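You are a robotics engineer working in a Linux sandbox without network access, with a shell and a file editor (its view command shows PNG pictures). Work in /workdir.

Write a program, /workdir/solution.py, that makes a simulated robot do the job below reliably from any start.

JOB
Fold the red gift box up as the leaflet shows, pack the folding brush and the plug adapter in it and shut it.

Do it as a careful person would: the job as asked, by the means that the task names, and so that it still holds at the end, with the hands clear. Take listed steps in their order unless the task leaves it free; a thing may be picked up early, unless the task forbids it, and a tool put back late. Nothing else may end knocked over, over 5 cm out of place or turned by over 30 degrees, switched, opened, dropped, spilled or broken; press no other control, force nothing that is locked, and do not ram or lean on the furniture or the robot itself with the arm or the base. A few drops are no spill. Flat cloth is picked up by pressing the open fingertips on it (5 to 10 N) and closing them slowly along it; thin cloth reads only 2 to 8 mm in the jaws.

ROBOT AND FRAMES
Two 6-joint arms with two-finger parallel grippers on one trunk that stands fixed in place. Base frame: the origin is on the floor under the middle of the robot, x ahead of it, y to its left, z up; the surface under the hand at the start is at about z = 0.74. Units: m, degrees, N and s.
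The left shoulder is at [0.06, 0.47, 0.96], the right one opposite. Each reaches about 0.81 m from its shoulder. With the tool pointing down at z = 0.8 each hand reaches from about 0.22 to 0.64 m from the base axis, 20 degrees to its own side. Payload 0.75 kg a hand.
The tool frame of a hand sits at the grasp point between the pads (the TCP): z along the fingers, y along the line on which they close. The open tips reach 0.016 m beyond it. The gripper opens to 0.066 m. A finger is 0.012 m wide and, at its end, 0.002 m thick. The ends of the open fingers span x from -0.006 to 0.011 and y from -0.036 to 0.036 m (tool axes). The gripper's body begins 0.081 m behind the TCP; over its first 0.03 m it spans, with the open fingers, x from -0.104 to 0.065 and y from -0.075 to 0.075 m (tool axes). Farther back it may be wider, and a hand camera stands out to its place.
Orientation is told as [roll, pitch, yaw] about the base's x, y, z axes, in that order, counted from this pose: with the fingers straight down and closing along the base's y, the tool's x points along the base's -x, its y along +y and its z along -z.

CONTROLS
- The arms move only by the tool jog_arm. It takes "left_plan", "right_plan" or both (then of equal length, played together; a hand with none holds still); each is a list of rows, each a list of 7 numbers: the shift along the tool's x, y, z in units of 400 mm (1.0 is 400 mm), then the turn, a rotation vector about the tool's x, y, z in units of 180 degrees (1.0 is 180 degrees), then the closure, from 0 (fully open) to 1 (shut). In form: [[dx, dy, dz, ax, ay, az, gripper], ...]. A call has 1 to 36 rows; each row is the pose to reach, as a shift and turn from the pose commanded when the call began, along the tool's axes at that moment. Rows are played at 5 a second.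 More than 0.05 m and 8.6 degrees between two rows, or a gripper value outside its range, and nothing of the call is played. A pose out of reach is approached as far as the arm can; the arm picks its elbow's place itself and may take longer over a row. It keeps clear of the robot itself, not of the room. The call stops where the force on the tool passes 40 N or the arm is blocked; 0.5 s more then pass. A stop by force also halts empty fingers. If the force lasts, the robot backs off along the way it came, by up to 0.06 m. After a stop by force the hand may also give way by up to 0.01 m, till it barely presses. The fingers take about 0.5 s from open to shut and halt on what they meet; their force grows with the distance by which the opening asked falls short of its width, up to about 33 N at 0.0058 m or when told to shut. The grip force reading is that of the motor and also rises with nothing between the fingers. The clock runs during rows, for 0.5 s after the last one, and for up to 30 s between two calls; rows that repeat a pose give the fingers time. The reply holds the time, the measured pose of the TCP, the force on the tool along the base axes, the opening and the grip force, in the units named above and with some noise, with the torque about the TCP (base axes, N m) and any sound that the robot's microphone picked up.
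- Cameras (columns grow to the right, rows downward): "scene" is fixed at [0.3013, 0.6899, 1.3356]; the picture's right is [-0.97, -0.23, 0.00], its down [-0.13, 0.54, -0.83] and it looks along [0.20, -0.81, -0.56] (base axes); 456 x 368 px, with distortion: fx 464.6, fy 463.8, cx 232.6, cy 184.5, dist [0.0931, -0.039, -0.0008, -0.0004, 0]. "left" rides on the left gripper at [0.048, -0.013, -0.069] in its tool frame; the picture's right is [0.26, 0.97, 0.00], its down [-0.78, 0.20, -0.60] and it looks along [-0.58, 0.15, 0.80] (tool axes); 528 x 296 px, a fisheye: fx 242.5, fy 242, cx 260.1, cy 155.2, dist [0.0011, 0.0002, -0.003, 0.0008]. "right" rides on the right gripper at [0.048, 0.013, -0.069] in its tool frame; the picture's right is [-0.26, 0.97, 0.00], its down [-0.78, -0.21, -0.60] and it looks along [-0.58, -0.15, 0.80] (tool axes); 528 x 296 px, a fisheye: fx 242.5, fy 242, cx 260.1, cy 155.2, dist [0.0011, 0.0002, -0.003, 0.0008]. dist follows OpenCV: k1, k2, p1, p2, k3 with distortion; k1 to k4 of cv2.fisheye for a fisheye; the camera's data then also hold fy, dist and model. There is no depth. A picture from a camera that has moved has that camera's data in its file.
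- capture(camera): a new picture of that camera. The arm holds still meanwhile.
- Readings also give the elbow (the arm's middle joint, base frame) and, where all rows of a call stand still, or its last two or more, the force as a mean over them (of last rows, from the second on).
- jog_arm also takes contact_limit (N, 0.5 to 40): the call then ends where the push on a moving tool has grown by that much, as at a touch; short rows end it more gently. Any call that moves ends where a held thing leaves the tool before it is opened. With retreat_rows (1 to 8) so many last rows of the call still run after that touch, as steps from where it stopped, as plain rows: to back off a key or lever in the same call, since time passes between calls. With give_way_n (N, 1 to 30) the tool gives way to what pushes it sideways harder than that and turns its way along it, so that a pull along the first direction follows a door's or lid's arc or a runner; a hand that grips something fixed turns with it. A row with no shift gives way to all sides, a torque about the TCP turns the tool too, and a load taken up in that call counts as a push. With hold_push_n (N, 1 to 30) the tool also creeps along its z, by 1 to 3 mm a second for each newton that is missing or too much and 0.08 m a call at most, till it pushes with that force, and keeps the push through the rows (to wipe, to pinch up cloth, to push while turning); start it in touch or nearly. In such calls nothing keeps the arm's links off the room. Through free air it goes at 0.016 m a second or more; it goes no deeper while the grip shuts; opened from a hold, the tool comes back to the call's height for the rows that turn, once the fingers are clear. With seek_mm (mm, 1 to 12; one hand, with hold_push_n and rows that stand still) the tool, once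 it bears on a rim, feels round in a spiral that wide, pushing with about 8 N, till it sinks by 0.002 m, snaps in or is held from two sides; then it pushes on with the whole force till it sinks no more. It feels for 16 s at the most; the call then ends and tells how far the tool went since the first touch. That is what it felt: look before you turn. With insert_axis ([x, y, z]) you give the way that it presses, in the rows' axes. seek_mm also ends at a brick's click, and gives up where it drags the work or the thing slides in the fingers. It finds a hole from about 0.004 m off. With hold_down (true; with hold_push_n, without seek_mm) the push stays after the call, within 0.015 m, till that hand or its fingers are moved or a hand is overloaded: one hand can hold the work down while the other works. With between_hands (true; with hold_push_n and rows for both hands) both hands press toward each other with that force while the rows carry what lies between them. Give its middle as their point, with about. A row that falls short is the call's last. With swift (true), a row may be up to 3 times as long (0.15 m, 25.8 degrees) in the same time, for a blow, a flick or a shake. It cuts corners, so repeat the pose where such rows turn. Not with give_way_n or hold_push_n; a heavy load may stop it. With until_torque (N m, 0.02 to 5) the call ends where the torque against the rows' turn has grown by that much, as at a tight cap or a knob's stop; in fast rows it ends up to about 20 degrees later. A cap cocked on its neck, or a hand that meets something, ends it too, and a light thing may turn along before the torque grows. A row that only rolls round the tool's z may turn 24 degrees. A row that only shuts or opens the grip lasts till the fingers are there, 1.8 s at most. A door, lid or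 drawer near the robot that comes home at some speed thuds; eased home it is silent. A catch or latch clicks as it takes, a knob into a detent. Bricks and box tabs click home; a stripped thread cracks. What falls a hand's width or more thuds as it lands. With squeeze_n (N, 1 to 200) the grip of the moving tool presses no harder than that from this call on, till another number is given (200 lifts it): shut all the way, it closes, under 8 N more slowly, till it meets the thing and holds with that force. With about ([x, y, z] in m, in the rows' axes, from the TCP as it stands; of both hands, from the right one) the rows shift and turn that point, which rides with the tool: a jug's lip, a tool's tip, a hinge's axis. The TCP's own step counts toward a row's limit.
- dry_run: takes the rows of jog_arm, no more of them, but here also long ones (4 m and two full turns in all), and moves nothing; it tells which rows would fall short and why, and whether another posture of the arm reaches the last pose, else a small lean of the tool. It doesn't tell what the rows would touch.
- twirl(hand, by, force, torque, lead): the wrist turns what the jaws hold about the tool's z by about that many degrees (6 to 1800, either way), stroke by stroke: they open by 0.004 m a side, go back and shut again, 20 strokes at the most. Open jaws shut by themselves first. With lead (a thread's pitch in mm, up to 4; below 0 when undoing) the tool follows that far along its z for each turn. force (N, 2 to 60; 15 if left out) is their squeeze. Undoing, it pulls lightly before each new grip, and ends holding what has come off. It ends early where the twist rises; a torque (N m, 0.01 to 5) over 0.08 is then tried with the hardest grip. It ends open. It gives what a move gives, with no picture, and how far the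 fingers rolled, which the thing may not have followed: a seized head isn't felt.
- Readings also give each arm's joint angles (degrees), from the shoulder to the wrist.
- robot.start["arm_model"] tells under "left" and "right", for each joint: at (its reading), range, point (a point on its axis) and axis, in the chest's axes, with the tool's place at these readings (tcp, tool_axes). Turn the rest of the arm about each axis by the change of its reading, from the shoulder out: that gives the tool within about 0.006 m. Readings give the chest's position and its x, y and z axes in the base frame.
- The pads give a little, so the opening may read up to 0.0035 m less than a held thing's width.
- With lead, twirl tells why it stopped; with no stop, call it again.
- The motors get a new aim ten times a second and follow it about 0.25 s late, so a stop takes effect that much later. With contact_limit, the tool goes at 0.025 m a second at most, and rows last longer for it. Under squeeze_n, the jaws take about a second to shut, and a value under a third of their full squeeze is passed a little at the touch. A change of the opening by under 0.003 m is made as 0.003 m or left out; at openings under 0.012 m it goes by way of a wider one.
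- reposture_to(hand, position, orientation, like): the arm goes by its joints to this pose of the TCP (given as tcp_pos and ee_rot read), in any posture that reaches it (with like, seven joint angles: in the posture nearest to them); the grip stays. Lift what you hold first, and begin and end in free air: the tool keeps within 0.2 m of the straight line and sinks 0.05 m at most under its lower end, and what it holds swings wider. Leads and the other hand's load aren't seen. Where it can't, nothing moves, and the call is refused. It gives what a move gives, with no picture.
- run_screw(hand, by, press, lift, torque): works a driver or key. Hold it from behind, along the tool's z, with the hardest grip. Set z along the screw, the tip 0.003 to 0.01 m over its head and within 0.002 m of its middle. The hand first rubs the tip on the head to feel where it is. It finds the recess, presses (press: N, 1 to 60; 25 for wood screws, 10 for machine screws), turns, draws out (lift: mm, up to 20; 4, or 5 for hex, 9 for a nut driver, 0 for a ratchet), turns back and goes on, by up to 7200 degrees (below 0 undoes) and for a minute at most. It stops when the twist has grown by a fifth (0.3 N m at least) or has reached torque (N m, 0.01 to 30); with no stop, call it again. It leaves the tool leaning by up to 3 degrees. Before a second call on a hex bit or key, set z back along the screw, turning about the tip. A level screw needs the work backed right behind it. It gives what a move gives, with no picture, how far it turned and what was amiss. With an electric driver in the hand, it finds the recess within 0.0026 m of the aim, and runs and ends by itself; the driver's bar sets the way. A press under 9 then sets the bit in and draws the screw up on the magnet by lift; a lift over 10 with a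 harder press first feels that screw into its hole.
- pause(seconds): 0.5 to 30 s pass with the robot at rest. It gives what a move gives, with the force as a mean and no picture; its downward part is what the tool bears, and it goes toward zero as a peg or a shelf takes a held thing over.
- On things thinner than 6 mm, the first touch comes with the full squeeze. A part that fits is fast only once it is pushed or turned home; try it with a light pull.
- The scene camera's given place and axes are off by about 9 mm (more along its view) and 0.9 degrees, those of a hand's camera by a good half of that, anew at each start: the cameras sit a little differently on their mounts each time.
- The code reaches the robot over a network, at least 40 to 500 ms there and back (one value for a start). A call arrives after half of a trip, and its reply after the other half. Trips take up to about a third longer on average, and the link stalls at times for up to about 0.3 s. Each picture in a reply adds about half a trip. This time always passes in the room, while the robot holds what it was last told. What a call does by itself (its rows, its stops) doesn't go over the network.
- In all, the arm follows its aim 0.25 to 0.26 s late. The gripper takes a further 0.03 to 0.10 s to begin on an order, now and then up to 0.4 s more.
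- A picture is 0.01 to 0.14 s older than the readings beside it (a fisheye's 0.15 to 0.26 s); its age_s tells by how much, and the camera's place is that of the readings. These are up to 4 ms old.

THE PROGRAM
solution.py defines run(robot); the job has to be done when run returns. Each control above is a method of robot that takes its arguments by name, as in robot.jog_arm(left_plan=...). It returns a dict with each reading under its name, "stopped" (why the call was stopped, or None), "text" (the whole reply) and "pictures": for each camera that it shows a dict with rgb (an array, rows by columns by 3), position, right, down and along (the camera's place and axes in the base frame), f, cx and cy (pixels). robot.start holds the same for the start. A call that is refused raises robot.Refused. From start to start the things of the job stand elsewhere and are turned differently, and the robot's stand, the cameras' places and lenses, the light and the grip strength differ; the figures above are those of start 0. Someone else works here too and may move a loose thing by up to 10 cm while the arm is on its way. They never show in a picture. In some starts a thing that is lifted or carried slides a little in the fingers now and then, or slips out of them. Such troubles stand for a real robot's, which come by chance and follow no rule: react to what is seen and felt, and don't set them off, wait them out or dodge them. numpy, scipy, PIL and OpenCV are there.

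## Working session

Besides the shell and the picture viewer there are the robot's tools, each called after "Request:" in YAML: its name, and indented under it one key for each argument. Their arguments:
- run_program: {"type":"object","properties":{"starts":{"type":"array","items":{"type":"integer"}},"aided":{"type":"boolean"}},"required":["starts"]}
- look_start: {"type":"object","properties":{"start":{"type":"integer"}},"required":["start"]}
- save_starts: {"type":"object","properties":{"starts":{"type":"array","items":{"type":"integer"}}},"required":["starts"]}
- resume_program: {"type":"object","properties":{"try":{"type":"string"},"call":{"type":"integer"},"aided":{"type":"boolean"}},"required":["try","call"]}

Start 0 reads:
time_s: 0.0
left_tcp_pos: [0.3442, 0.0776, 0.9993]
left_ee_rot: [1.0, 0.7, -0.2]
left_force: [-0.7, 0.1, 0.0]
left_torque: [0.0, 0.0, 0.01]
left_finger_gap: 0.066
left_grip_force: 0.0
left_joint angles: [54.1, 26.9, 0.0, 63.4, 0.0, 90.9, 53.8]
left_elbow: [0.171, 0.317, 1.2011]
right_tcp_pos: [0.4035, -0.3208, 1.0197]
right_ee_rot: [-0.5, 1.1, 0.2]
right_force: [0.0, 0.0, -0.2]
right_torque: [-0.01, -0.01, 0.0]
right_finger_gap: 0.066
right_grip_force: 0.0
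right_joint angles: [23.5, 4.1, 0.0, 92.7, 0.0, 84.4, 23.3]
right_elbow: [0.1338, -0.438, 1.2551]
chest position: [-0.0001, -0.0001, 0.9599]
chest axes: [[1.0, 0.0, 0.0], [0.0, 1.0, 0.0], [0.0, 0.0, 1.0]]
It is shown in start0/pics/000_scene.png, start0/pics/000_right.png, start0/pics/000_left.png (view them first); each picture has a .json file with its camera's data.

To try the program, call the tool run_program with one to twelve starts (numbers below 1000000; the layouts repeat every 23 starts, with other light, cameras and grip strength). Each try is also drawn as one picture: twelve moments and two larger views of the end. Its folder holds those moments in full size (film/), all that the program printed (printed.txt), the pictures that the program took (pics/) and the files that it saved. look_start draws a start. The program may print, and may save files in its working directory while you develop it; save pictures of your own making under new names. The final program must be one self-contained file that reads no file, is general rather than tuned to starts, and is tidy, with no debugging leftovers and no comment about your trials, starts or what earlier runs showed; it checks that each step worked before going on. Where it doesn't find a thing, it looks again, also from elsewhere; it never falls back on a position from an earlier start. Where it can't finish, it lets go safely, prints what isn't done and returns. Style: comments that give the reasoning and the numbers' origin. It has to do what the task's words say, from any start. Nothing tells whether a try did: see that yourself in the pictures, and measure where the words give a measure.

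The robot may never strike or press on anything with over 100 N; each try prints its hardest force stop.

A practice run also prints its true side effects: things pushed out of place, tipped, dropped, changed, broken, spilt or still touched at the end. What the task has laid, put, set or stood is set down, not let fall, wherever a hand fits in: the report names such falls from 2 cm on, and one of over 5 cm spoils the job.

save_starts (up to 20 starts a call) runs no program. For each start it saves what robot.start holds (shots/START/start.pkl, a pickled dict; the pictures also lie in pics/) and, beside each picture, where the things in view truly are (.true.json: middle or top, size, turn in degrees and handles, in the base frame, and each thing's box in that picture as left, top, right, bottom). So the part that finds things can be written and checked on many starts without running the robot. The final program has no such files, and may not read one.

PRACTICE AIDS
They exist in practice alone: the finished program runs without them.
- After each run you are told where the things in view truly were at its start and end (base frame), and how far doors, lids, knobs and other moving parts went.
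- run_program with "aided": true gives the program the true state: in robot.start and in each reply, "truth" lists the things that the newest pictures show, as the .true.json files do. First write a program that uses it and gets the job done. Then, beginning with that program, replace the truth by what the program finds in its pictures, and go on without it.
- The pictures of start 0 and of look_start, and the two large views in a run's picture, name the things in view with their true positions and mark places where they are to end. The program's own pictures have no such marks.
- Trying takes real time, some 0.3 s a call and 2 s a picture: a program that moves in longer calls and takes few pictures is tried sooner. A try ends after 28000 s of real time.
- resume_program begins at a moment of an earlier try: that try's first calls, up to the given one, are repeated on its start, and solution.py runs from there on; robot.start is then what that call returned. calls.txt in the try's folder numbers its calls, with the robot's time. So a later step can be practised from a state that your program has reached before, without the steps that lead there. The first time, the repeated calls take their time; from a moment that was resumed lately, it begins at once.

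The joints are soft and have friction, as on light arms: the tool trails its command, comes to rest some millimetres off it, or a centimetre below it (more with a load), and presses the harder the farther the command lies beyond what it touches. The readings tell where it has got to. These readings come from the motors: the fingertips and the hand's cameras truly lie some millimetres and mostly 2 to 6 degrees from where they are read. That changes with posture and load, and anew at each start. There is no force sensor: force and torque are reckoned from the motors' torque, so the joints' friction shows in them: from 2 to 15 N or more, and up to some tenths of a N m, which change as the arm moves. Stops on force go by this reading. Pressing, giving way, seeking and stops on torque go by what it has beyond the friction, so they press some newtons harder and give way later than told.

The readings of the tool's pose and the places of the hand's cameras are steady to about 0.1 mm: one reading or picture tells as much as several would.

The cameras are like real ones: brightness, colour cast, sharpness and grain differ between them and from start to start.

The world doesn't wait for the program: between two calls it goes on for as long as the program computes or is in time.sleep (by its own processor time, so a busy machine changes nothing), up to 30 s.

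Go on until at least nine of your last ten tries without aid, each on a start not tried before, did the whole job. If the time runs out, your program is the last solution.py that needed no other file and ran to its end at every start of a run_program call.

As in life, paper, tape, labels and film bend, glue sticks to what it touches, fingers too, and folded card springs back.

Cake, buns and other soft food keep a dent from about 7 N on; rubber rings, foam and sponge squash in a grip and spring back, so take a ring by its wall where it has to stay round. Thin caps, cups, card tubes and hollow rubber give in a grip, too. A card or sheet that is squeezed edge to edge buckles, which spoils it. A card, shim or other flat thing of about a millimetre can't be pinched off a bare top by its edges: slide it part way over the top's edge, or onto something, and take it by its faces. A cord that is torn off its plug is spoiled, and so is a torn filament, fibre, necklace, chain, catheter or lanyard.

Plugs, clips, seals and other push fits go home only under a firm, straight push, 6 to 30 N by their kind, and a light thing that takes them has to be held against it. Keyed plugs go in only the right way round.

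```bash
cd /workdir; ls -laR . | head -50; cat start0/pics/*.json; nproc; free -g; python3 -c "import cv2, scipy, numpy; print(cv2.__version__, scipy.__version__, numpy.__version__)"
```

```text
.:
total 16
drwxr-xr-x  4 agent agent 4096 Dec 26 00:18 .
drwxr-xr-x 22 root  root  4096 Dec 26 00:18 ..
drwxr-xr-x  2 agent agent 4096 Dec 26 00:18 pics
drwxr-xr-x  3 agent agent 4096 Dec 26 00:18 start0

./pics:
total 8
drwxr-xr-x 2 agent agent 4096 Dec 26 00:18 .
drwxr-xr-x 4 agent agent 4096 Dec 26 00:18 ..

./start0:
total 12
drwxr-xr-x 3 agent agent 4096 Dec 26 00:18 .
drwxr-xr-x 4 agent agent 4096 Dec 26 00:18 ..
drwxr-xr-x 2 agent agent 4096 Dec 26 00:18 pics

./start0/pics:
total 760
drwxr-xr-x 2 agent agent   4096 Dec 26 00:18 .
drwxr-xr-x 3 agent agent   4096 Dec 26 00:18 ..
-rw-r--r-- 1 agent agent    269 Jan  1  1970 000_left.json
-rw-r--r-- 1 agent agent 252140 Jan  1  1970 000_left.png
-rw-r--r-- 1 agent agent    275 Jan  1  1970 000_right.json
-rw-r--r-- 1 agent agent 234512 Jan  1  1970 000_right.png
-rw-r--r-- 1 agent agent    277 Jan  1  1970 000_scene.json
-rw-r--r-- 1 agent agent 264595 Jan  1  1970 000_scene.png
{"position": [0.2978, 0.0624, 1.0691], "right": [-0.2525, 0.9674, 0.0194], "down": [0.784, 0.1928, 0.59], "along": [0.567, 0.1643, -0.8072], "f": 242.5, "cx": 260.1, "cy": 155.2, "fy": 242.0, "dist": [0.0011, 0.0002, -0.003, 0.0008], "model": "fisheye", "age_s": 0.185}{"position": [0.3563, -0.3073, 1.0901], "right": [0.2519, 0.9677, -0.0138], "down": [0.7882, -0.1969, 0.583], "along": [0.5614, -0.1578, -0.8123], "f": 242.5, "cx": 260.1, "cy": 155.2, "fy": 242.0, "dist": [0.0011, 0.0002, -0.003, 0.0008], "model": "fisheye", "age_s": 0.203}{"position": [0.3013, 0.6899, 1.3356], "right": [-0.9721, -0.2348, 0.0], "down": [-0.1306, 0.5408, -0.8309], "along":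 [0.1951, -0.8077, -0.5563], "f": 464.6, "cx": 232.6, "cy": 184.5, "fy": 463.8, "dist": [0.0931, -0.039, -0.0008, -0.0004, 0], "model": "radial", "age_s": 0.09}2
               total        used        free      shared  buff/cache   available
Mem:               3           0           3           0           0           3
Swap:              0           0           0
4.12.0 1.16.1 2.3.5
```

View /workdir/start0/pics/000_scene.png

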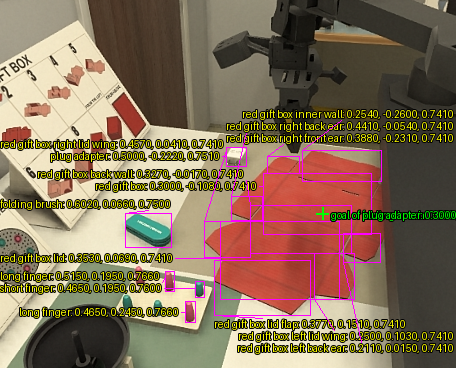

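View /workdir/start0/pics/000_right.png

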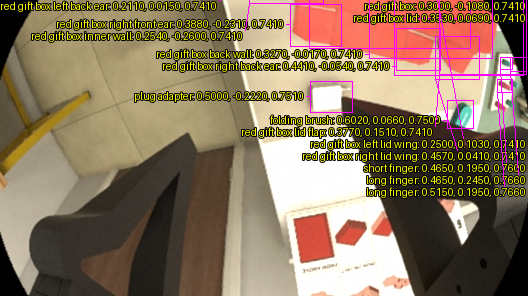

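View /workdir/start0/pics/000_left.png

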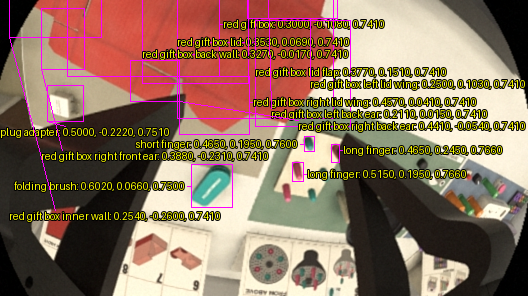

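Request:
save_starts:
  starts: [0,1,2,3,4,5,6,7,8,9,10,11,12,13,14,15,16,17,18,19]

```text
shots/0: start.pkl, pics/000_scene.true.json, pics/000_right.true.json, pics/000_left.true.json
shots/1: start.pkl, pics/000_scene.true.json, pics/000_right.true.json, pics/000_left.true.json
shots/2: start.pkl, pics/000_scene.true.json, pics/000_right.true.json, pics/000_left.true.json
shots/3: start.pkl, pics/000_scene.true.json, pics/000_right.true.json, pics/000_left.true.json
shots/4: start.pkl, pics/000_scene.true.json, pics/000_right.true.json, pics/000_left.true.json
shots/5: start.pkl, pics/000_scene.true.json, pics/000_right.true.json, pics/000_left.true.json
shots/6: start.pkl, pics/000_scene.true.json, pics/000_right.true.json, pics/000_left.true.json
shots/7: start.pkl, pics/000_scene.true.json, pics/000_right.true.json, pics/000_left.true.json
shots/8: start.pkl, pics/000_scene.true.json, pics/000_right.true.json, pics/000_left.true.json
shots/9: start.pkl, pics/000_scene.true.json, pics/000_right.true.json, pics/000_left.true.json
shots/10: start.pkl, pics/000_scene.true.json, pics/000_right.true.json, pics/000_left.true.json
shots/11: start.pkl, pics/000_scene.true.json, pics/000_right.true.json, pics/000_left.true.json
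shots/12: start.pkl, pics/000_scene.true.json, pics/000_right.true.json, pics/000_left.true.json
shots/13: start.pkl, pics/000_scene.true.json, pics/000_right.true.json, pics/000_left.true.json
shots/14: start.pkl, pics/000_scene.true.json, pics/000_right.true.json, pics/000_left.true.json
shots/15: start.pkl, pics/000_scene.true.json, pics/000_right.true.json, pics/000_left.true.json
shots/16: start.pkl, pics/000_scene.true.json, pics/000_right.true.json, pics/000_left.true.json
shots/17: start.pkl, pics/000_scene.true.json, pics/000_right.true.json, pics/000_left.true.json
shots/18: start.pkl, pics/000_scene.true.json, pics/000_right.true.json, pics/000_left.true.json
shots/19: start.pkl, pics/000_scene.true.json, pics/000_right.true.json, pics/000_left.true.json
```

```bash
cd /workdir; ls -la shots/0 shots/0/pics; cat shots/0/pics/000_scene.true.json; echo; python3 -c "
import pickle
d=pickle.load(open('shots/0/start.pkl','rb'))
for k,v in d.items():
    if k=='pictures':
        for c,p in v.items():
            print(c,{kk:(vv if kk!='rgb' else vv.shape) for kk,vv in p.items()})
    else: print(k,repr(v))
"
```

```text
shots/0:
total 1428
drwxr-xr-x  3 agent agent    4096 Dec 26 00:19 .
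drwxr-xr-x 22 agent agent    4096 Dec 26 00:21 ..
drwxr-xr-x  2 agent agent    4096 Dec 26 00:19 pics
-rw-r--r--  1 agent agent 1446056 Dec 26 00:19 start.pkl

shots/0/pics:
total 716
drwxr-xr-x 2 agent agent   4096 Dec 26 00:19 .
drwxr-xr-x 3 agent agent   4096 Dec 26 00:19 ..
-rw-r--r-- 1 agent agent    269 Jan  1  1970 000_left.json
-rw-r--r-- 1 agent agent 232374 Jan  1  1970 000_left.png
-rw-r--r-- 1 agent agent   3349 Jan  1  1970 000_left.true.json
-rw-r--r-- 1 agent agent    275 Jan  1  1970 000_right.json
-rw-r--r-- 1 agent agent 217788 Jan  1  1970 000_right.png
-rw-r--r-- 1 agent agent   3348 Jan  1  1970 000_right.true.json
-rw-r--r-- 1 agent agent    277 Jan  1  1970 000_scene.json
-rw-r--r-- 1 agent agent 245272 Jan  1  1970 000_scene.png
-rw-r--r-- 1 agent agent   3366 Jan  1  1970 000_scene.true.json
{"time_s": 0.0, "things": [{"name": "red gift box", "centre": [0.3, -0.108, 0.741], "size": [0.183, 0.133, 0.003], "yaw": -17.0, "tilt": 0, "foot_top_z": [0.74, 0.743], "box": [263, 173, 371, 234]}, {"name": "folding brush", "centre": [0.602, 0.066, 0.75], "size": [0.096, 0.041, 0.02], "yaw": 158.0, "tilt": 0, "foot_top_z": [0.74, 0.76], "box": [125, 213, 171, 247]}, {"name": "red gift box inside", "top": [0.3, -0.107, 0.743], "size": [0.156, 0.096], "yaw": -17.0}, {"name": "plug adapter", "centre": [0.5, -0.222, 0.751], "size": [0.038, 0.064, 0.022], "yaw": -4.0, "tilt": 0, "foot_top_z": [0.74, 0.762], "box": [226, 147, 246, 166]}, {"name": "red gift box lid", "centre": [0.353, 0.069, 0.741], "moves": "turns", "axis": [0.96, -0.29, 0.0], "pivot": [0.335, 0.01, 0.741], "now": -0.0, "shut_open": [90.0, 0.0], "box": [220, 221, 339, 299]}, {"name": "red gift box lid flap", "centre": [0.377, 0.151, 0.741], "handles": [[0.382, 0.167, 0.741]], "moves": "turns", "axis":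 [0.96, -0.29, 0.0], "pivot": [0.37, 0.128, 0.741], "now": -0.0, "shut_open": [90.0, 0.0], "box": [214, 260, 310, 315]}, {"name": "red gift box back wall", "centre": [0.327, -0.017, 0.741], "moves": "turns", "axis": [0.96, -0.29, 0.0], "pivot": [0.319, -0.045, 0.741], "now": -0.0, "shut_open": [90.0, 0.0], "box": [250, 205, 351, 253]}, {"name": "red gift box left lid wing", "centre": [0.25, 0.103, 0.741], "handles": [[0.235, 0.122, 0.741]], "moves": "turns", "axis": [0.29, 0.96, 0.0], "pivot": [0.27, 0.094, 0.741], "now": 0.0, "shut_open": [90.0, 0.0], "box": [314, 253, 354, 299]}, {"name": "red gift box right lid wing", "centre": [0.457, 0.041, 0.741], "handles": [[0.48, 0.049, 0.741]], "moves": "turns", "axis": [-0.29, -0.96, 0.0], "pivot": [0.436, 0.044, 0.741], "now": 0.0, "shut_open": [90.0, 0.0], "box": [204, 221, 250, 257]}, {"name": "short finger", "centre": [0.465, 0.195, 0.76], "size": [0.014, 0.014, 0.033], "yaw": -90.0, "tilt": 0, "foot_top_z": [0.744, 0.777], "box": [195, 281, 204, 297]}, {"name": "red gift box right front ear", "centre": [0.388, -0.231, 0.741], "handles": [[0.378, -0.252, 0.741]], "moves": "turns", "axis": [-0.96, 0.29, 0.0], "pivot": [0.397, -0.204, 0.741], "now": -0.0, "shut_open": [90.0, 0.0], "box": [267, 156, 299, 173]}, {"name": "red gift box left back ear", "centre": [0.211, 0.015, 0.741], "handles": [[0.229, 0.033, 0.741]], "moves": "turns", "axis": [0.96, -0.29, 0.0], "pivot": [0.202, -0.013, 0.741], "now": 0.0, "shut_open": [90.0, 0.0], "box": [343, 233, 380, 262]}, {"name": "red gift box right back ear", "centre": [0.441, -0.054, 0.741], "handles": [[0.444, -0.031, 0.741]], "moves": "turns", "axis": [0.96, -0.29, 0.0], "pivot": [0.434, -0.082, 0.741], "now": 0.0, "shut_open": [90.0, 0.0], "box": [231, 196, 262, 220]}, {"name": "long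 finger", "centre": [0.465, 0.245, 0.766], "size": [0.014, 0.014, 0.044], "yaw": -90.0, "tilt": 0, "foot_top_z": [0.744, 0.788], "box": [185, 301, 195, 322]}, {"name": "long finger", "centre": [0.515, 0.195, 0.766], "size": [0.014, 0.014, 0.044], "yaw": -90.0, "tilt": 0, "foot_top_z": [0.744, 0.788], "box": [165, 271, 174, 291]}, {"name": "red gift box inner wall", "centre": [0.254, -0.26, 0.741], "handles": [[0.249, -0.28, 0.741]], "moves": "turns", "axis": [-0.96, 0.29, 0.0], "pivot": [0.263, -0.233, 0.741], "now": -0.0, "shut_open": [90.0, 0.0], "box": [302, 150, 381, 181]}]}
stopped None
text 'time_s: 0.0\nleft_tcp_pos: [0.3442, 0.0776, 0.9993]\nleft_ee_rot: [1.0, 0.7, -0.2]\nleft_force: [-0.7, 0.1, 0.0]\nleft_torque: [0.0, 0.0, 0.01]\nleft_finger_gap: 0.066\nleft_grip_force: 0.0\nleft_joint angles: [54.1, 26.9, 0.0, 63.4, 0.0, 90.9, 53.8]\nleft_elbow: [0.171, 0.317, 1.2011]\nright_tcp_pos: [0.4035, -0.3208, 1.0197]\nright_ee_rot: [-0.5, 1.1, 0.2]\nright_force: [0.0, 0.0, -0.2]\nright_torque: [-0.01, -0.01, 0.0]\nright_finger_gap: 0.066\nright_grip_force: 0.0\nright_joint angles: [23.5, 4.1, 0.0, 92.7, 0.0, 84.4, 23.3]\nright_elbow: [0.1338, -0.438, 1.2551]\nchest position: [-0.0001, -0.0001, 0.9599]\nchest axes: [[1.0, 0.0, 0.0], [0.0, 1.0, 0.0], [0.0, 0.0, 1.0]]'
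time_s 0.0
left_tcp_pos [0.3442, 0.0776, 0.9993]
left_ee_rot [1.0, 0.7, -0.2]
left_force [-0.7, 0.1, 0.0]
left_torque [0.0, 0.0, 0.01]
left_finger_gap 0.066
left_grip_force 0.0
left_joint angles [54.1, 26.9, 0.0, 63.4, 0.0, 90.9, 53.8]
left_elbow [0.171, 0.317, 1.2011]
right_tcp_pos [0.4035, -0.3208, 1.0197]
right_ee_rot [-0.5, 1.1, 0.2]
right_force [0.0, 0.0, -0.2]
right_torque [-0.01, -0.01, 0.0]
right_finger_gap 0.066
right_grip_force 0.0
right_joint angles [23.5, 4.1, 0.0, 92.7, 0.0, 84.4, 23.3]
right_elbow [0.1338, -0.438, 1.2551]
chest position [-0.0001, -0.0001, 0.9599]
chest axes [[1.0, 0.0, 0.0], [0.0, 1.0, 0.0], [0.0, 0.0, 1.0]]
scene {'position': array([0.3013, 0.6899, 1.3356]), 'right': array([-0.9721, -0.2348,  0.    ]), 'down': array([-0.1306,  0.5408, -0.8309]), 'along': array([ 0.1951, -0.8077, -0.5563]), 'f': 464.6, 'cx': 232.6, 'cy': 184.5, 'fy': 463.8, 'dist': array([ 0.0931, -0.039 , -0.0008, -0.0004,  0.    ]), 'model': 'radial', 'age_s': 0.09, 'rgb': (368, 456, 3)}
right {'position': array([ 0.3563, -0.3073,  1.0901]), 'right': array([ 0.2519,  0.9677, -0.0138]), 'down': array([ 0.7882, -0.1969,  0.583 ]), 'along': array([ 0.5614, -0.1578, -0.8123]), 'f': 242.5, 'cx': 260.1, 'cy': 155.2, 'fy': 242.0, 'dist': array([ 0.0011,  0.0002, -0.003 ,  0.0008]), 'model': 'fisheye', 'age_s': 0.203, 'rgb': (296, 528, 3)}
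left {'position': array([0.2978, 0.0624, 1.0691]), 'right': array([-0.2525,  0.9674,  0.0194]), 'down': array([0.784 , 0.1928, 0.59  ]), 'along': array([ 0.567 ,  0.1643, -0.8072]), 'f': 242.5, 'cx': 260.1, 'cy': 155.2, 'fy': 242.0, 'dist': array([ 0.0011,  0.0002, -0.003 ,  0.0008]), 'model': 'fisheye', 'age_s': 0.185, 'rgb': (296, 528, 3)}
arm_model {'left': {'at': [54.09, 26.9, 0.0, 63.41, 0.01, 90.95, 53.8], 'range': [[-175.0, 175.0], [-104.0, 70.0], [0.0, 0.0], [2.0, 178.0], [-175.0, 175.0], [-105.0, 126.0], [-175.0, 175.0]], 'point': [[0.06, 0.47, -0.048], [0.06, 0.47, 0.0], [0.06, 0.47, 0.0], [0.1708, 0.3171, 0.2406], [0.2881, 0.1551, 0.2395], [0.3467, 0.0741, 0.239], [0.3454, 0.076, 0.1343]], 'axis': [[0.0, 0.0, -1.0], [0.8099, 0.5866, 0.0], [0.0, 0.0, 0.0], [0.8099, 0.5866, 0.0], [-0.5866, 0.8099, 0.0054], [0.8099, 0.5866, -0.0002], [0.013, -0.0177, 0.9998]], 'slides': [False, False, False, False, False, False, False], 'tcp': [0.3442, 0.0776, 0.0393], 'tool_axes': [[-0.9999, 0.0042, 0.0123], [0.0044, 0.9998, 0.0177], [-0.0122, 0.0177, -0.9998]]}, 'right': {'at': [23.5, 4.13, 0.0, 92.72, 0.03, 84.39, 23.26], 'range': [[-175.0, 175.0], [-104.0, 70.0], [0.0, 0.0], [2.0, 178.0], [-175.0, 175.0], [-105.0, 126.0], [-175.0, 175.0]], 'point': [[0.06, -0.47, -0.0481], [0.06, -0.47, 0.0], [0.06, -0.47, 0.0], [0.1343, -0.4377, 0.2949], [0.3164, -0.3585, 0.2711], [0.4074, -0.319, 0.2592], [0.4053, -0.3198, 0.1544]], 'axis': [[0.0, 0.0, 1.0], [-0.3987, 0.9171, 0.0], [0.0, 0.0, 0.0], [-0.3987, 0.9171, 0.0], [0.9106, 0.3958, -0.1192], [-0.3986, 0.9171, 0.0006], [-0.0201, -0.0081, -0.9998]], 'slides': [False, False, False, False, False, False, False], 'tcp': [0.4035, -0.3206, 0.0595], 'tool_axes': [[-0.9998, -0.0032, 0.0193], [-0.0034, 1.0, -0.008], [-0.0193, -0.0081, -0.9998]]}}
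```

Request:
save_starts:
  starts: [20,21,22]

```text
shots/20: start.pkl, pics/000_scene.true.json, pics/000_right.true.json, pics/000_left.true.json
shots/21: start.pkl, pics/000_scene.true.json, pics/000_right.true.json, pics/000_left.true.json
shots/22: start.pkl, pics/000_scene.true.json, pics/000_right.true.json, pics/000_left.true.json
```

```bash
cd /workdir; mkdir -p v; python3 -c "
from PIL import Image
ims=[Image.open(f'shots/{i}/pics/000_scene.png') for i in range(23)]
print([im.size for im in ims])
for k in range(2):
    W=Image.new('RGB',(456*4,368*3))
    for j,im in enumerate(ims[k*12:k*12+12]):
        W.paste(im,((j%4)*456,(j//4)*368))
    W.save(f'v/scenes{k}.png')
Image.open('shots/0/pics/000_scene.png').resize((456*3,368*3),Image.LANCZOS).save('v/s0.png')
"
```

```text
[(456, 368), (456, 368), (456, 368), (456, 368), (456, 368), (456, 368), (456, 368), (456, 368), (456, 368), (456, 368), (456, 368), (456, 368), (456, 368), (456, 368), (456, 368), (456, 368), (456, 368), (456, 368), (456, 368), (456, 368), (456, 368), (456, 368), (456, 368)]
```

View /workdir/v/s0.png

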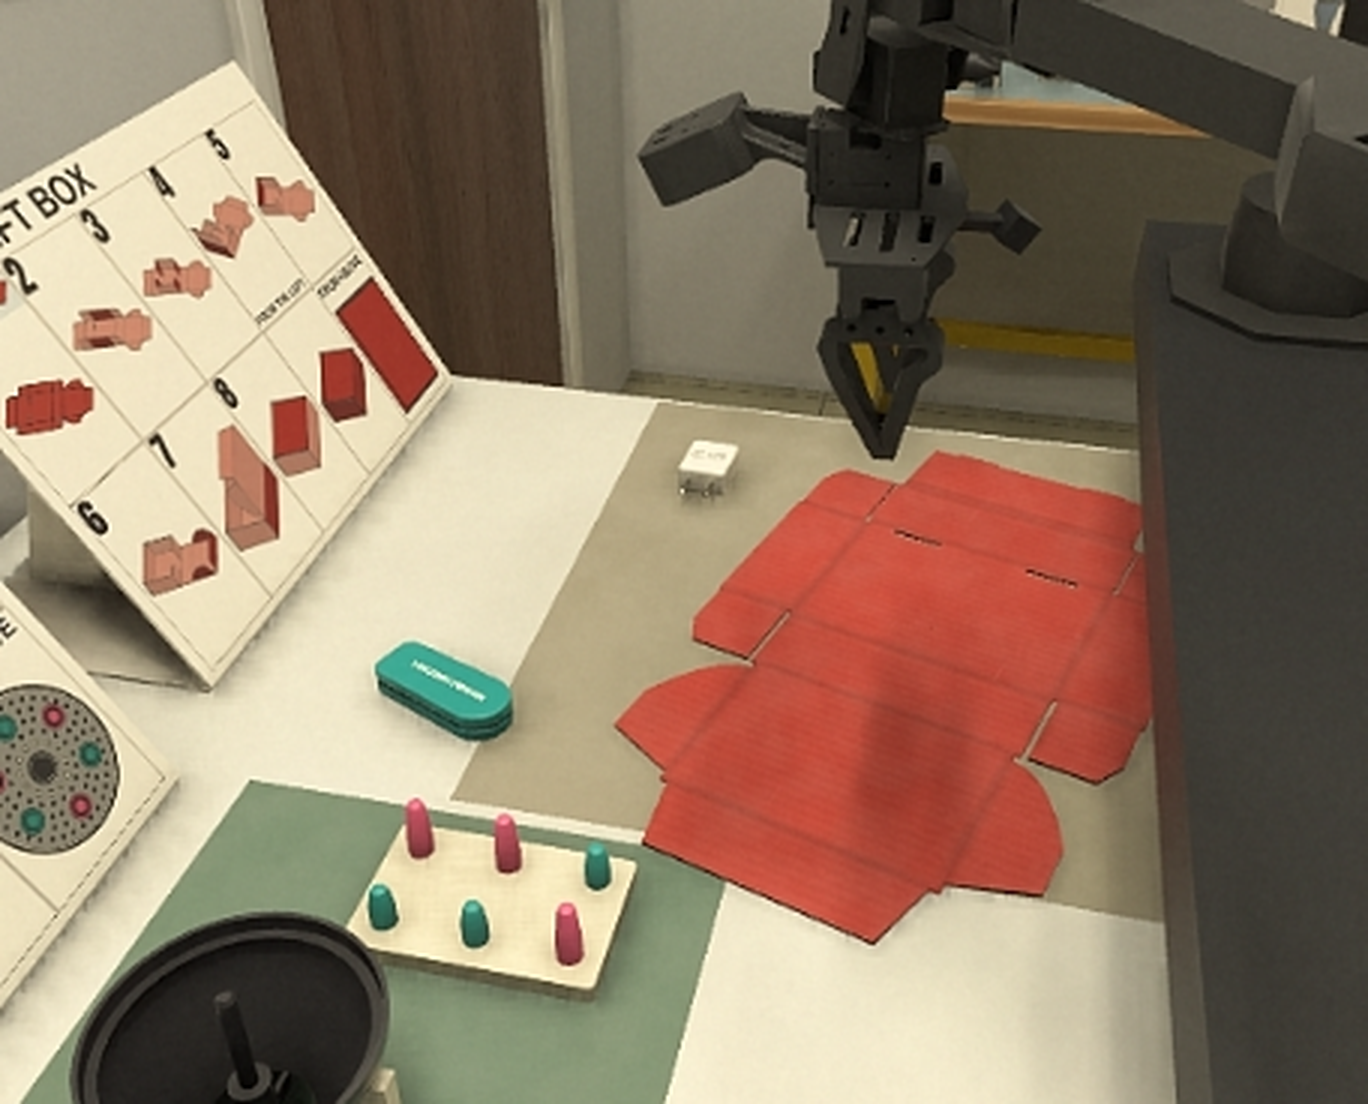

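View /workdir/v/scenes0.png

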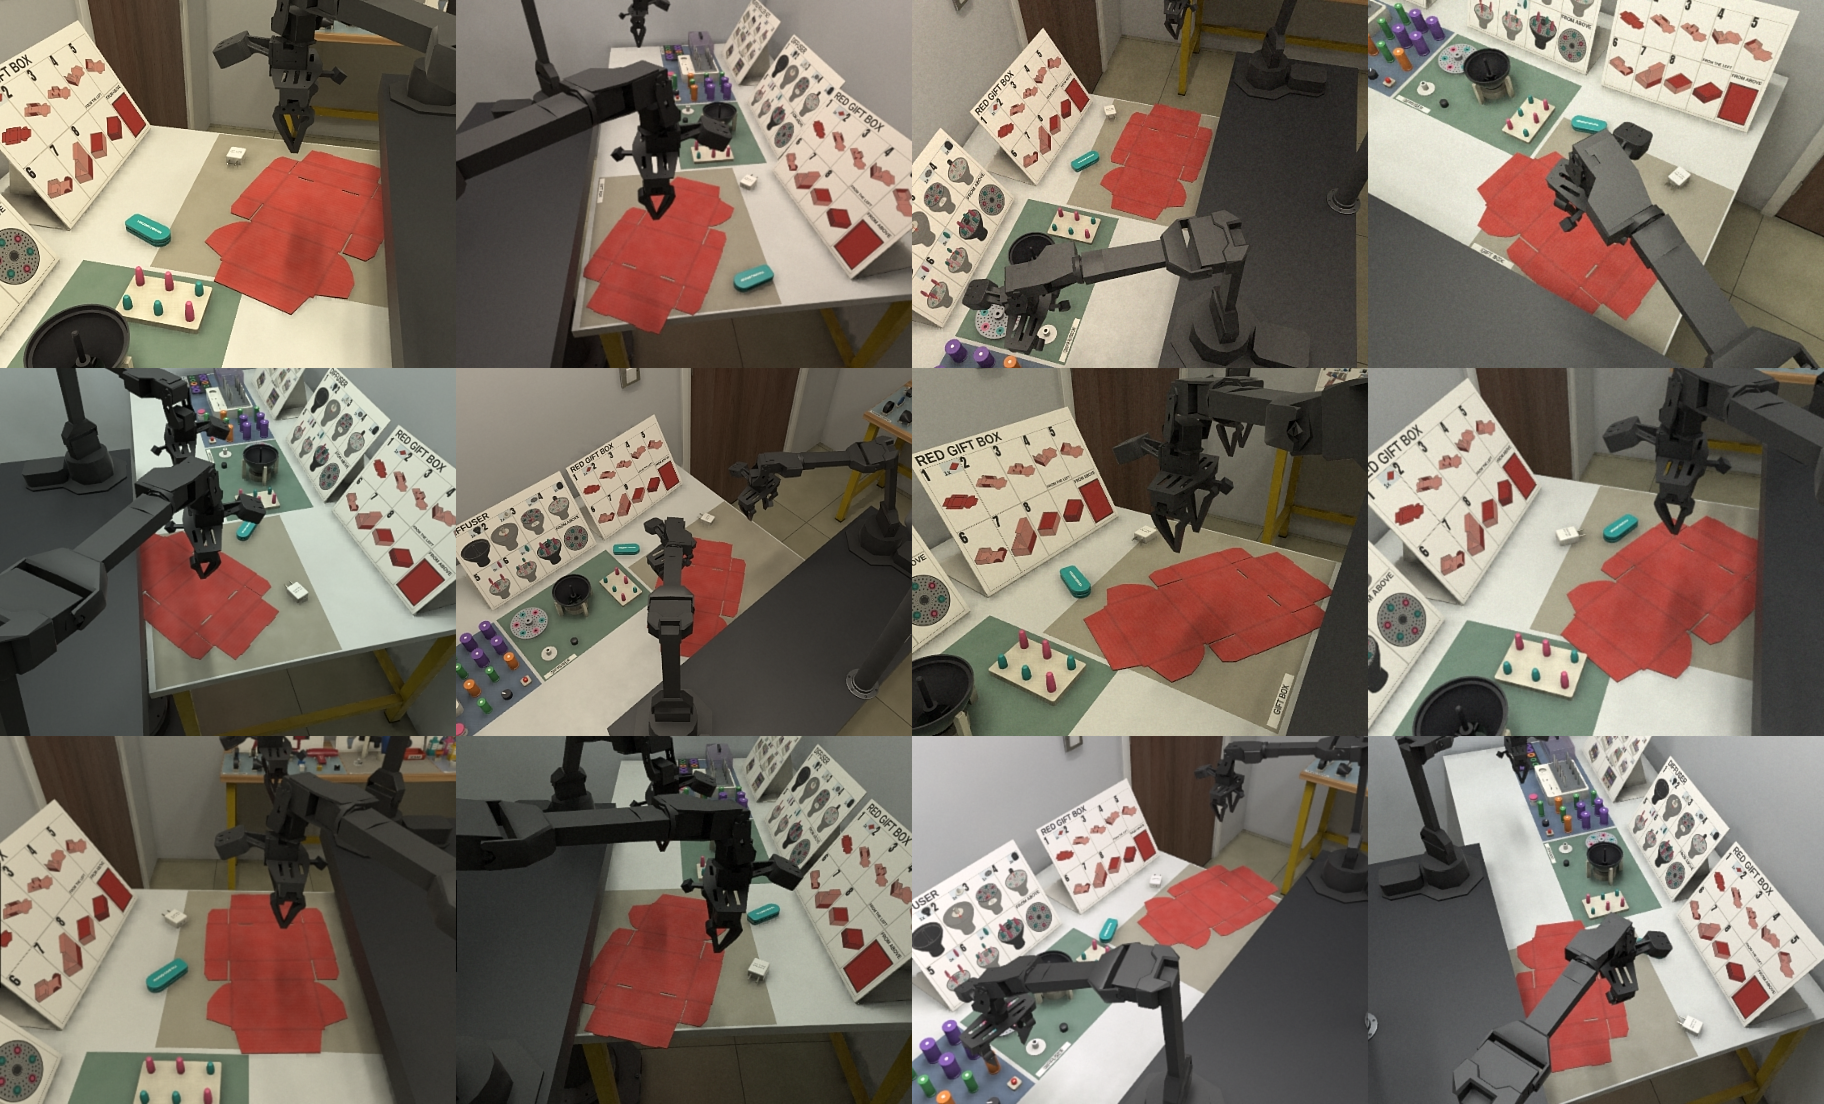

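View /workdir/v/scenes1.png

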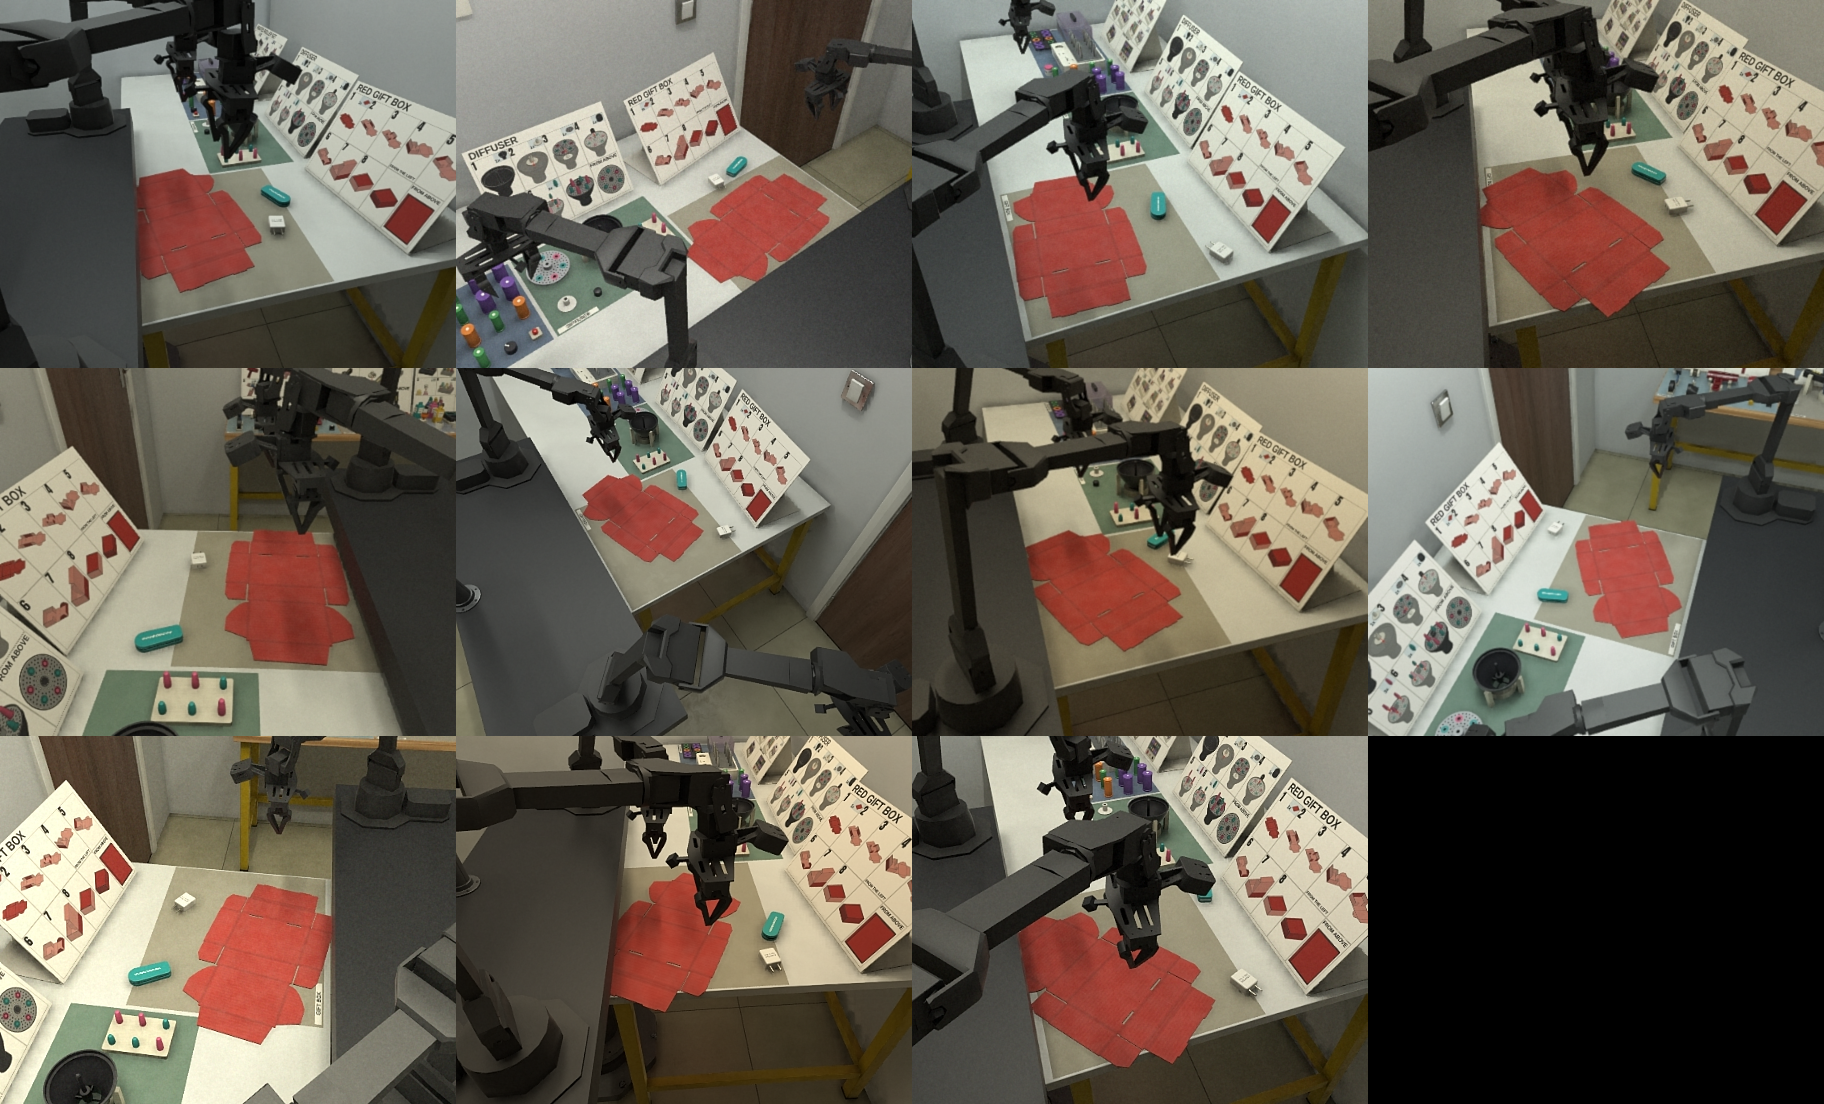

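```bash
cd /workdir; cat > tab.py <<'E'
import json,pickle,numpy as np
names=set()
for s in range(23):
    T={}
    for c in ['scene','left','right']:
        for t in json.load(open(f'shots/{s}/pics/000_{c}.true.json'))['things']:
            T.setdefault(t['name'],t); names.add(t['name'])
    d=pickle.load(open(f'shots/{s}/start.pkl','rb'))
    f=lambda n:(T[n]['centre'],T[n]['yaw'],T[n]['size']) if n in T else None
    print(s,f('red gift box'),f('folding brush'),f('plug adapter'))
    print('    ',d['left_tcp_pos'],d['right_tcp_pos'],d['arm_model']['left']['point'][1],d['arm_model']['right']['point'][1],d['chest position'],d['pictures']['scene']['position'], d['pictures']['scene']['f'])
print(names)
E
python3 tab.py
```

```text
0 ([0.3, -0.108, 0.741], -17.0, [0.183, 0.133, 0.003]) ([0.602, 0.066, 0.75], 158.0, [0.096, 0.041, 0.02]) ([0.5, -0.222, 0.751], -4.0, [0.038, 0.064, 0.022])
     [0.3442, 0.0776, 0.9993] [0.4035, -0.3208, 1.0197] [0.06, 0.47, 0.0] [0.06, -0.47, 0.0] [-0.0001, -0.0001, 0.9599] [0.3013 0.6899 1.3356] 464.6
1 ([0.361, -0.077, 0.741], -28.0, [0.183, 0.133, 0.003]) ([0.572, -0.182, 0.75], -164.0, [0.096, 0.041, 0.02]) ([0.655, 0.159, 0.751], -44.0, [0.038, 0.064, 0.022])
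     [0.351, 0.6858, 1.0102] [0.3657, -0.2017, 1.0433] [0.06, 0.47, 0.0] [0.06, -0.47, 0.0] [0.0, -0.0002, 0.96] [ 0.366  -0.6262  1.4235] 340.6
2 ([0.346, -0.166, 0.741], -4.0, [0.183, 0.133, 0.003]) ([0.568, -0.027, 0.75], -128.0, [0.096, 0.041, 0.02]) ([0.557, -0.259, 0.751], 29.0, [0.038, 0.064, 0.022])
     [0.3916, 0.6169, 1.0368] [0.3515, -0.3514, 1.0644] [0.06, 0.47, 0.0] [0.06, -0.47, 0.0] [-0.0002, -0.0002, 0.9601] [0.1142 0.9049 1.9298] 482.8
3 ([0.337, -0.035, 0.741], -11.0, [0.183, 0.133, 0.003]) ([0.621, 0.116, 0.75], 104.0, [0.096, 0.041, 0.02]) ([0.577, -0.158, 0.751], 73.0, [0.038, 0.064, 0.022])
     [0.3421, 0.6988, 1.0492] [0.2614, -0.1243, 1.0726] [0.06, 0.47, 0.0] [0.06, -0.47, 0.0] [0.0002, -0.0001, 0.9599] [ 0.0298 -0.2601  1.6954] 429.2
4 ([0.329, -0.018, 0.741], 37.0, [0.183, 0.133, 0.003]) ([0.501, 0.196, 0.75], -130.0, [0.096, 0.041, 0.02]) ([0.566, -0.065, 0.751], 23.0, [0.038, 0.064, 0.022])
     [0.324, 0.1397, 1.0074] [0.33, -0.1234, 0.9962] [0.06, 0.47, 0.0] [0.06, -0.47, 0.0] [0.0001, -0.0, 0.96] [ 0.3032 -0.6196  1.534 ] 367.3
5 ([0.402, 0.045, 0.741], 35.0, [0.183, 0.133, 0.003]) ([0.682, 0.152, 0.75], -130.0, [0.096, 0.041, 0.02]) ([0.596, -0.167, 0.751], -72.0, [0.038, 0.064, 0.022])
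     [0.3611, 0.2097, 0.9918] [0.3303, -0.1245, 1.0328] [0.06, 0.47, 0.0] [0.06, -0.47, 0.0] [-0.0, -0.0001, 0.9601] [-0.3048  0.7471  2.1767] 492.8
6 ([0.349, -0.023, 0.741], -34.0, [0.183, 0.133, 0.003]) ([0.651, 0.102, 0.75], 150.0, [0.096, 0.041, 0.02]) ([0.617, -0.127, 0.751], -10.0, [0.038, 0.064, 0.022])
     [0.3907, 0.1462, 0.9645] [0.4536, -0.2601, 0.9647] [0.06, 0.47, 0.0] [0.06, -0.47, 0.0] [0.0001, 0.0001, 0.9602] [0.1562 0.6787 1.3095] 441.5
7 ([0.305, -0.032, 0.741], -29.0, [0.183, 0.133, 0.003]) ([0.476, -0.124, 0.75], 62.0, [0.096, 0.041, 0.02]) ([0.576, -0.071, 0.751], 127.0, [0.038, 0.064, 0.022])
     [0.3368, 0.1065, 0.9907] [0.3072, -0.1756, 1.068] [0.06, 0.47, 0.0] [0.06, -0.47, 0.0] [-0.0002, 0.0, 0.9601] [0.2876 0.6727 1.4289] 459.2
8 ([0.355, -0.144, 0.741], 2.0, [0.183, 0.133, 0.003]) ([0.575, -0.019, 0.75], 47.0, [0.096, 0.041, 0.02]) ([0.59, -0.214, 0.751], -128.0, [0.038, 0.064, 0.022])
     [0.3507, 0.028, 0.9709] [0.3504, -0.3033, 1.0373] [0.06, 0.47, 0.0] [0.06, -0.47, 0.0] [0.0, 0.0, 0.9598] [0.4177 0.567  1.3867] 392.6
9 ([0.32, -0.137, 0.741], -17.0, [0.183, 0.133, 0.003]) ([0.612, 0.048, 0.75], 28.0, [0.096, 0.041, 0.02]) ([0.554, -0.162, 0.751], 149.0, [0.038, 0.064, 0.022])
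     [0.3517, 0.0292, 0.9985] [0.4415, -0.274, 0.9788] [0.06, 0.47, 0.0] [0.06, -0.47, 0.0] [-0.0001, -0.0, 0.9602] [ 0.3613 -0.7611  1.4057] 388.3
10 ([0.38, -0.289, 0.741], -18.0, [0.183, 0.133, 0.003]) ([0.582, 0.061, 0.75], 111.0, [0.096, 0.041, 0.02]) ([0.607, -0.234, 0.751], -154.0, [0.038, 0.064, 0.022])
     [0.4006, 0.5868, 0.9322] [0.4492, -0.3962, 0.9893] [0.06, 0.47, 0.0] [0.06, -0.47, 0.0] [0.0002, 0.0001, 0.9601] [-0.1805  0.8697  1.8175] 492.8
11 ([0.302, -0.042, 0.741], -10.0, [0.183, 0.133, 0.003]) ([0.585, 0.053, 0.75], -45.0, [0.096, 0.041, 0.02]) ([0.584, -0.211, 0.751], 41.0, [0.038, 0.064, 0.022])
     [0.3563, 0.6783, 1.0163] [0.3594, -0.213, 1.0466] [0.06, 0.47, 0.0] [0.06, -0.47, 0.0] [0.0, 0.0001, 0.96] [ 0.1791 -0.6925  1.8733] 467.4
12 ([0.303, -0.046, 0.741], 10.0, [0.183, 0.133, 0.003]) ([0.555, 0.018, 0.75], -65.0, [0.096, 0.041, 0.02]) ([0.511, -0.109, 0.751], 166.0, [0.038, 0.064, 0.022])
     [0.3275, 0.1323, 1.0346] [0.3547, -0.2207, 1.0627] [0.06, 0.47, 0.0] [0.06, -0.47, 0.0] [0.0002, 0.0001, 0.96] [ 0.2308 -0.7372  1.3261] 348.4
13 ([0.382, -0.111, 0.741], 7.0, [0.183, 0.133, 0.003]) ([0.607, -0.176, 0.75], -72.0, [0.096, 0.041, 0.02]) ([0.583, -0.069, 0.751], 84.0, [0.038, 0.064, 0.022])
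     [0.3771, 0.6467, 1.0424] [0.4197, -0.3236, 1.0163] [0.06, 0.47, 0.0] [0.06, -0.47, 0.0] [0.0001, -0.0001, 0.9598] [-0.3044  0.7314  1.8602] 492.8
14 ([0.338, -0.085, 0.741], -4.0, [0.183, 0.133, 0.003]) ([0.579, -0.013, 0.75], -112.0, [0.096, 0.041, 0.02]) ([0.652, -0.219, 0.751], 24.0, [0.038, 0.064, 0.022])
     [0.37, 0.6546, 0.9661] [0.3473, -0.2323, 1.0491] [0.06, 0.47, 0.0] [0.06, -0.47, 0.0] [0.0001, 0.0, 0.96] [ 0.1989 -0.9192  1.609 ] 492.8
15 ([0.376, -0.085, 0.741], 27.0, [0.183, 0.133, 0.003]) ([0.601, 0.094, 0.75], 125.0, [0.096, 0.041, 0.02]) ([0.628, -0.046, 0.751], -91.0, [0.038, 0.064, 0.022])
     [0.3914, 0.1454, 0.9431] [0.3676, -0.1975, 1.033] [0.06, 0.47, 0.0] [0.06, -0.47, 0.0] [0.0, 0.0, 0.9599] [ 0.2478 -0.7133  1.3942] 415.1
16 ([0.324, -0.165, 0.741], -3.0, [0.183, 0.133, 0.003]) ([0.603, 0.085, 0.75], 20.0, [0.096, 0.041, 0.02]) ([0.551, -0.192, 0.751], -168.0, [0.038, 0.064, 0.022])
     [0.3472, 0.0658, 1.0358] [0.3648, -0.2884, 0.9973] [0.06, 0.47, 0.0] [0.06, -0.47, 0.0] [0.0, -0.0, 0.9601] [0.4351 0.6139 1.3513] 379.7
17 ([0.411, 0.047, 0.741], 20.0, [0.183, 0.133, 0.003]) ([0.616, 0.161, 0.75], 63.0, [0.096, 0.041, 0.02]) ([0.62, -0.147, 0.751], -102.0, [0.038, 0.064, 0.022])
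     [0.3644, 0.2041, 0.9739] [0.4151, -0.7673, 0.9978] [0.06, 0.47, 0.0] [0.06, -0.47, 0.0] [0.0001, 0.0, 0.9598] [ 0.101  -0.7412  1.7656] 349.2
18 ([0.351, -0.144, 0.741], 21.0, [0.183, 0.133, 0.003]) ([0.553, 0.026, 0.75], 32.0, [0.096, 0.041, 0.02]) ([0.57, -0.083, 0.751], -131.0, [0.038, 0.064, 0.022])
     [0.3437, 0.0813, 0.9807] [0.4289, -0.3502, 1.0217] [0.06, 0.47, 0.0] [0.06, -0.47, 0.0] [0.0, 0.0002, 0.9598] [ 0.1485 -1.0666  1.5459] 492.8
19 ([0.427, -0.163, 0.741], 29.0, [0.183, 0.133, 0.003]) ([0.594, 0.051, 0.75], 10.0, [0.096, 0.041, 0.02]) ([0.693, -0.238, 0.751], 168.0, [0.038, 0.064, 0.022])
     [0.3746, 0.6491, 1.0152] [0.3599, -0.3182, 1.0323] [0.06, 0.47, 0.0] [0.06, -0.47, 0.0] [-0.0001, 0.0, 0.96] [0.1638 0.9063 1.9665] 492.8
20 ([0.329, 0.0, 0.741], -11.0, [0.183, 0.133, 0.003]) ([0.588, 0.161, 0.75], 27.0, [0.096, 0.041, 0.02]) ([0.564, -0.081, 0.751], -33.0, [0.038, 0.064, 0.022])
     [0.316, 0.7256, 1.0005] [0.3237, -0.1402, 0.9946] [0.06, 0.47, 0.0] [0.06, -0.47, 0.0] [-0.0001, 0.0, 0.9601] [0.2892 0.8676 1.6479] 492.8
21 ([0.293, -0.144, 0.741], -26.0, [0.183, 0.133, 0.003]) ([0.576, -0.116, 0.75], -120.0, [0.096, 0.041, 0.02]) ([0.543, -0.233, 0.751], -168.0, [0.038, 0.064, 0.022])
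     [0.2871, -0.014, 0.941] [0.373, -0.3198, 1.0102] [0.06, 0.47, 0.0] [0.06, -0.47, 0.0] [-0.0, -0.0001, 0.9599] [ 0.3266 -0.7583  1.3982] 357.3
22 ([0.357, -0.088, 0.741], 37.0, [0.183, 0.133, 0.003]) ([0.66, 0.152, 0.75], 73.0, [0.096, 0.041, 0.02]) ([0.616, -0.172, 0.751], -158.0, [0.038, 0.064, 0.022])
     [0.3362, 0.1095, 1.0391] [0.3514, -0.2255, 1.0123] [0.06, 0.47, 0.0] [0.06, -0.47, 0.0] [0.0001, -0.0002, 0.9601] [ 0.2161 -0.6439  1.4976] 436.5
{'medium roller', 'large roller', 'small roller', 'folding brush', 'red gift box', 'long finger', 'red gift box front wall', 'red gift box left back ear', 'red gift box inside', 'red gift box left side', 'red gift box right side', 'red gift box inner wall', 'red gift box right lid wing', 'red gift box wall top', 'heat dial', 'center button', 'red gift box right front ear', 'red gift box left front ear', 'short finger', 'red gift box lid', 'red gift box right back ear', 'red gift box back wall', 'plug adapter', 'red gift box lid flap', 'air baffle', 'lamp lens', 'red gift box left lid wing'}
```

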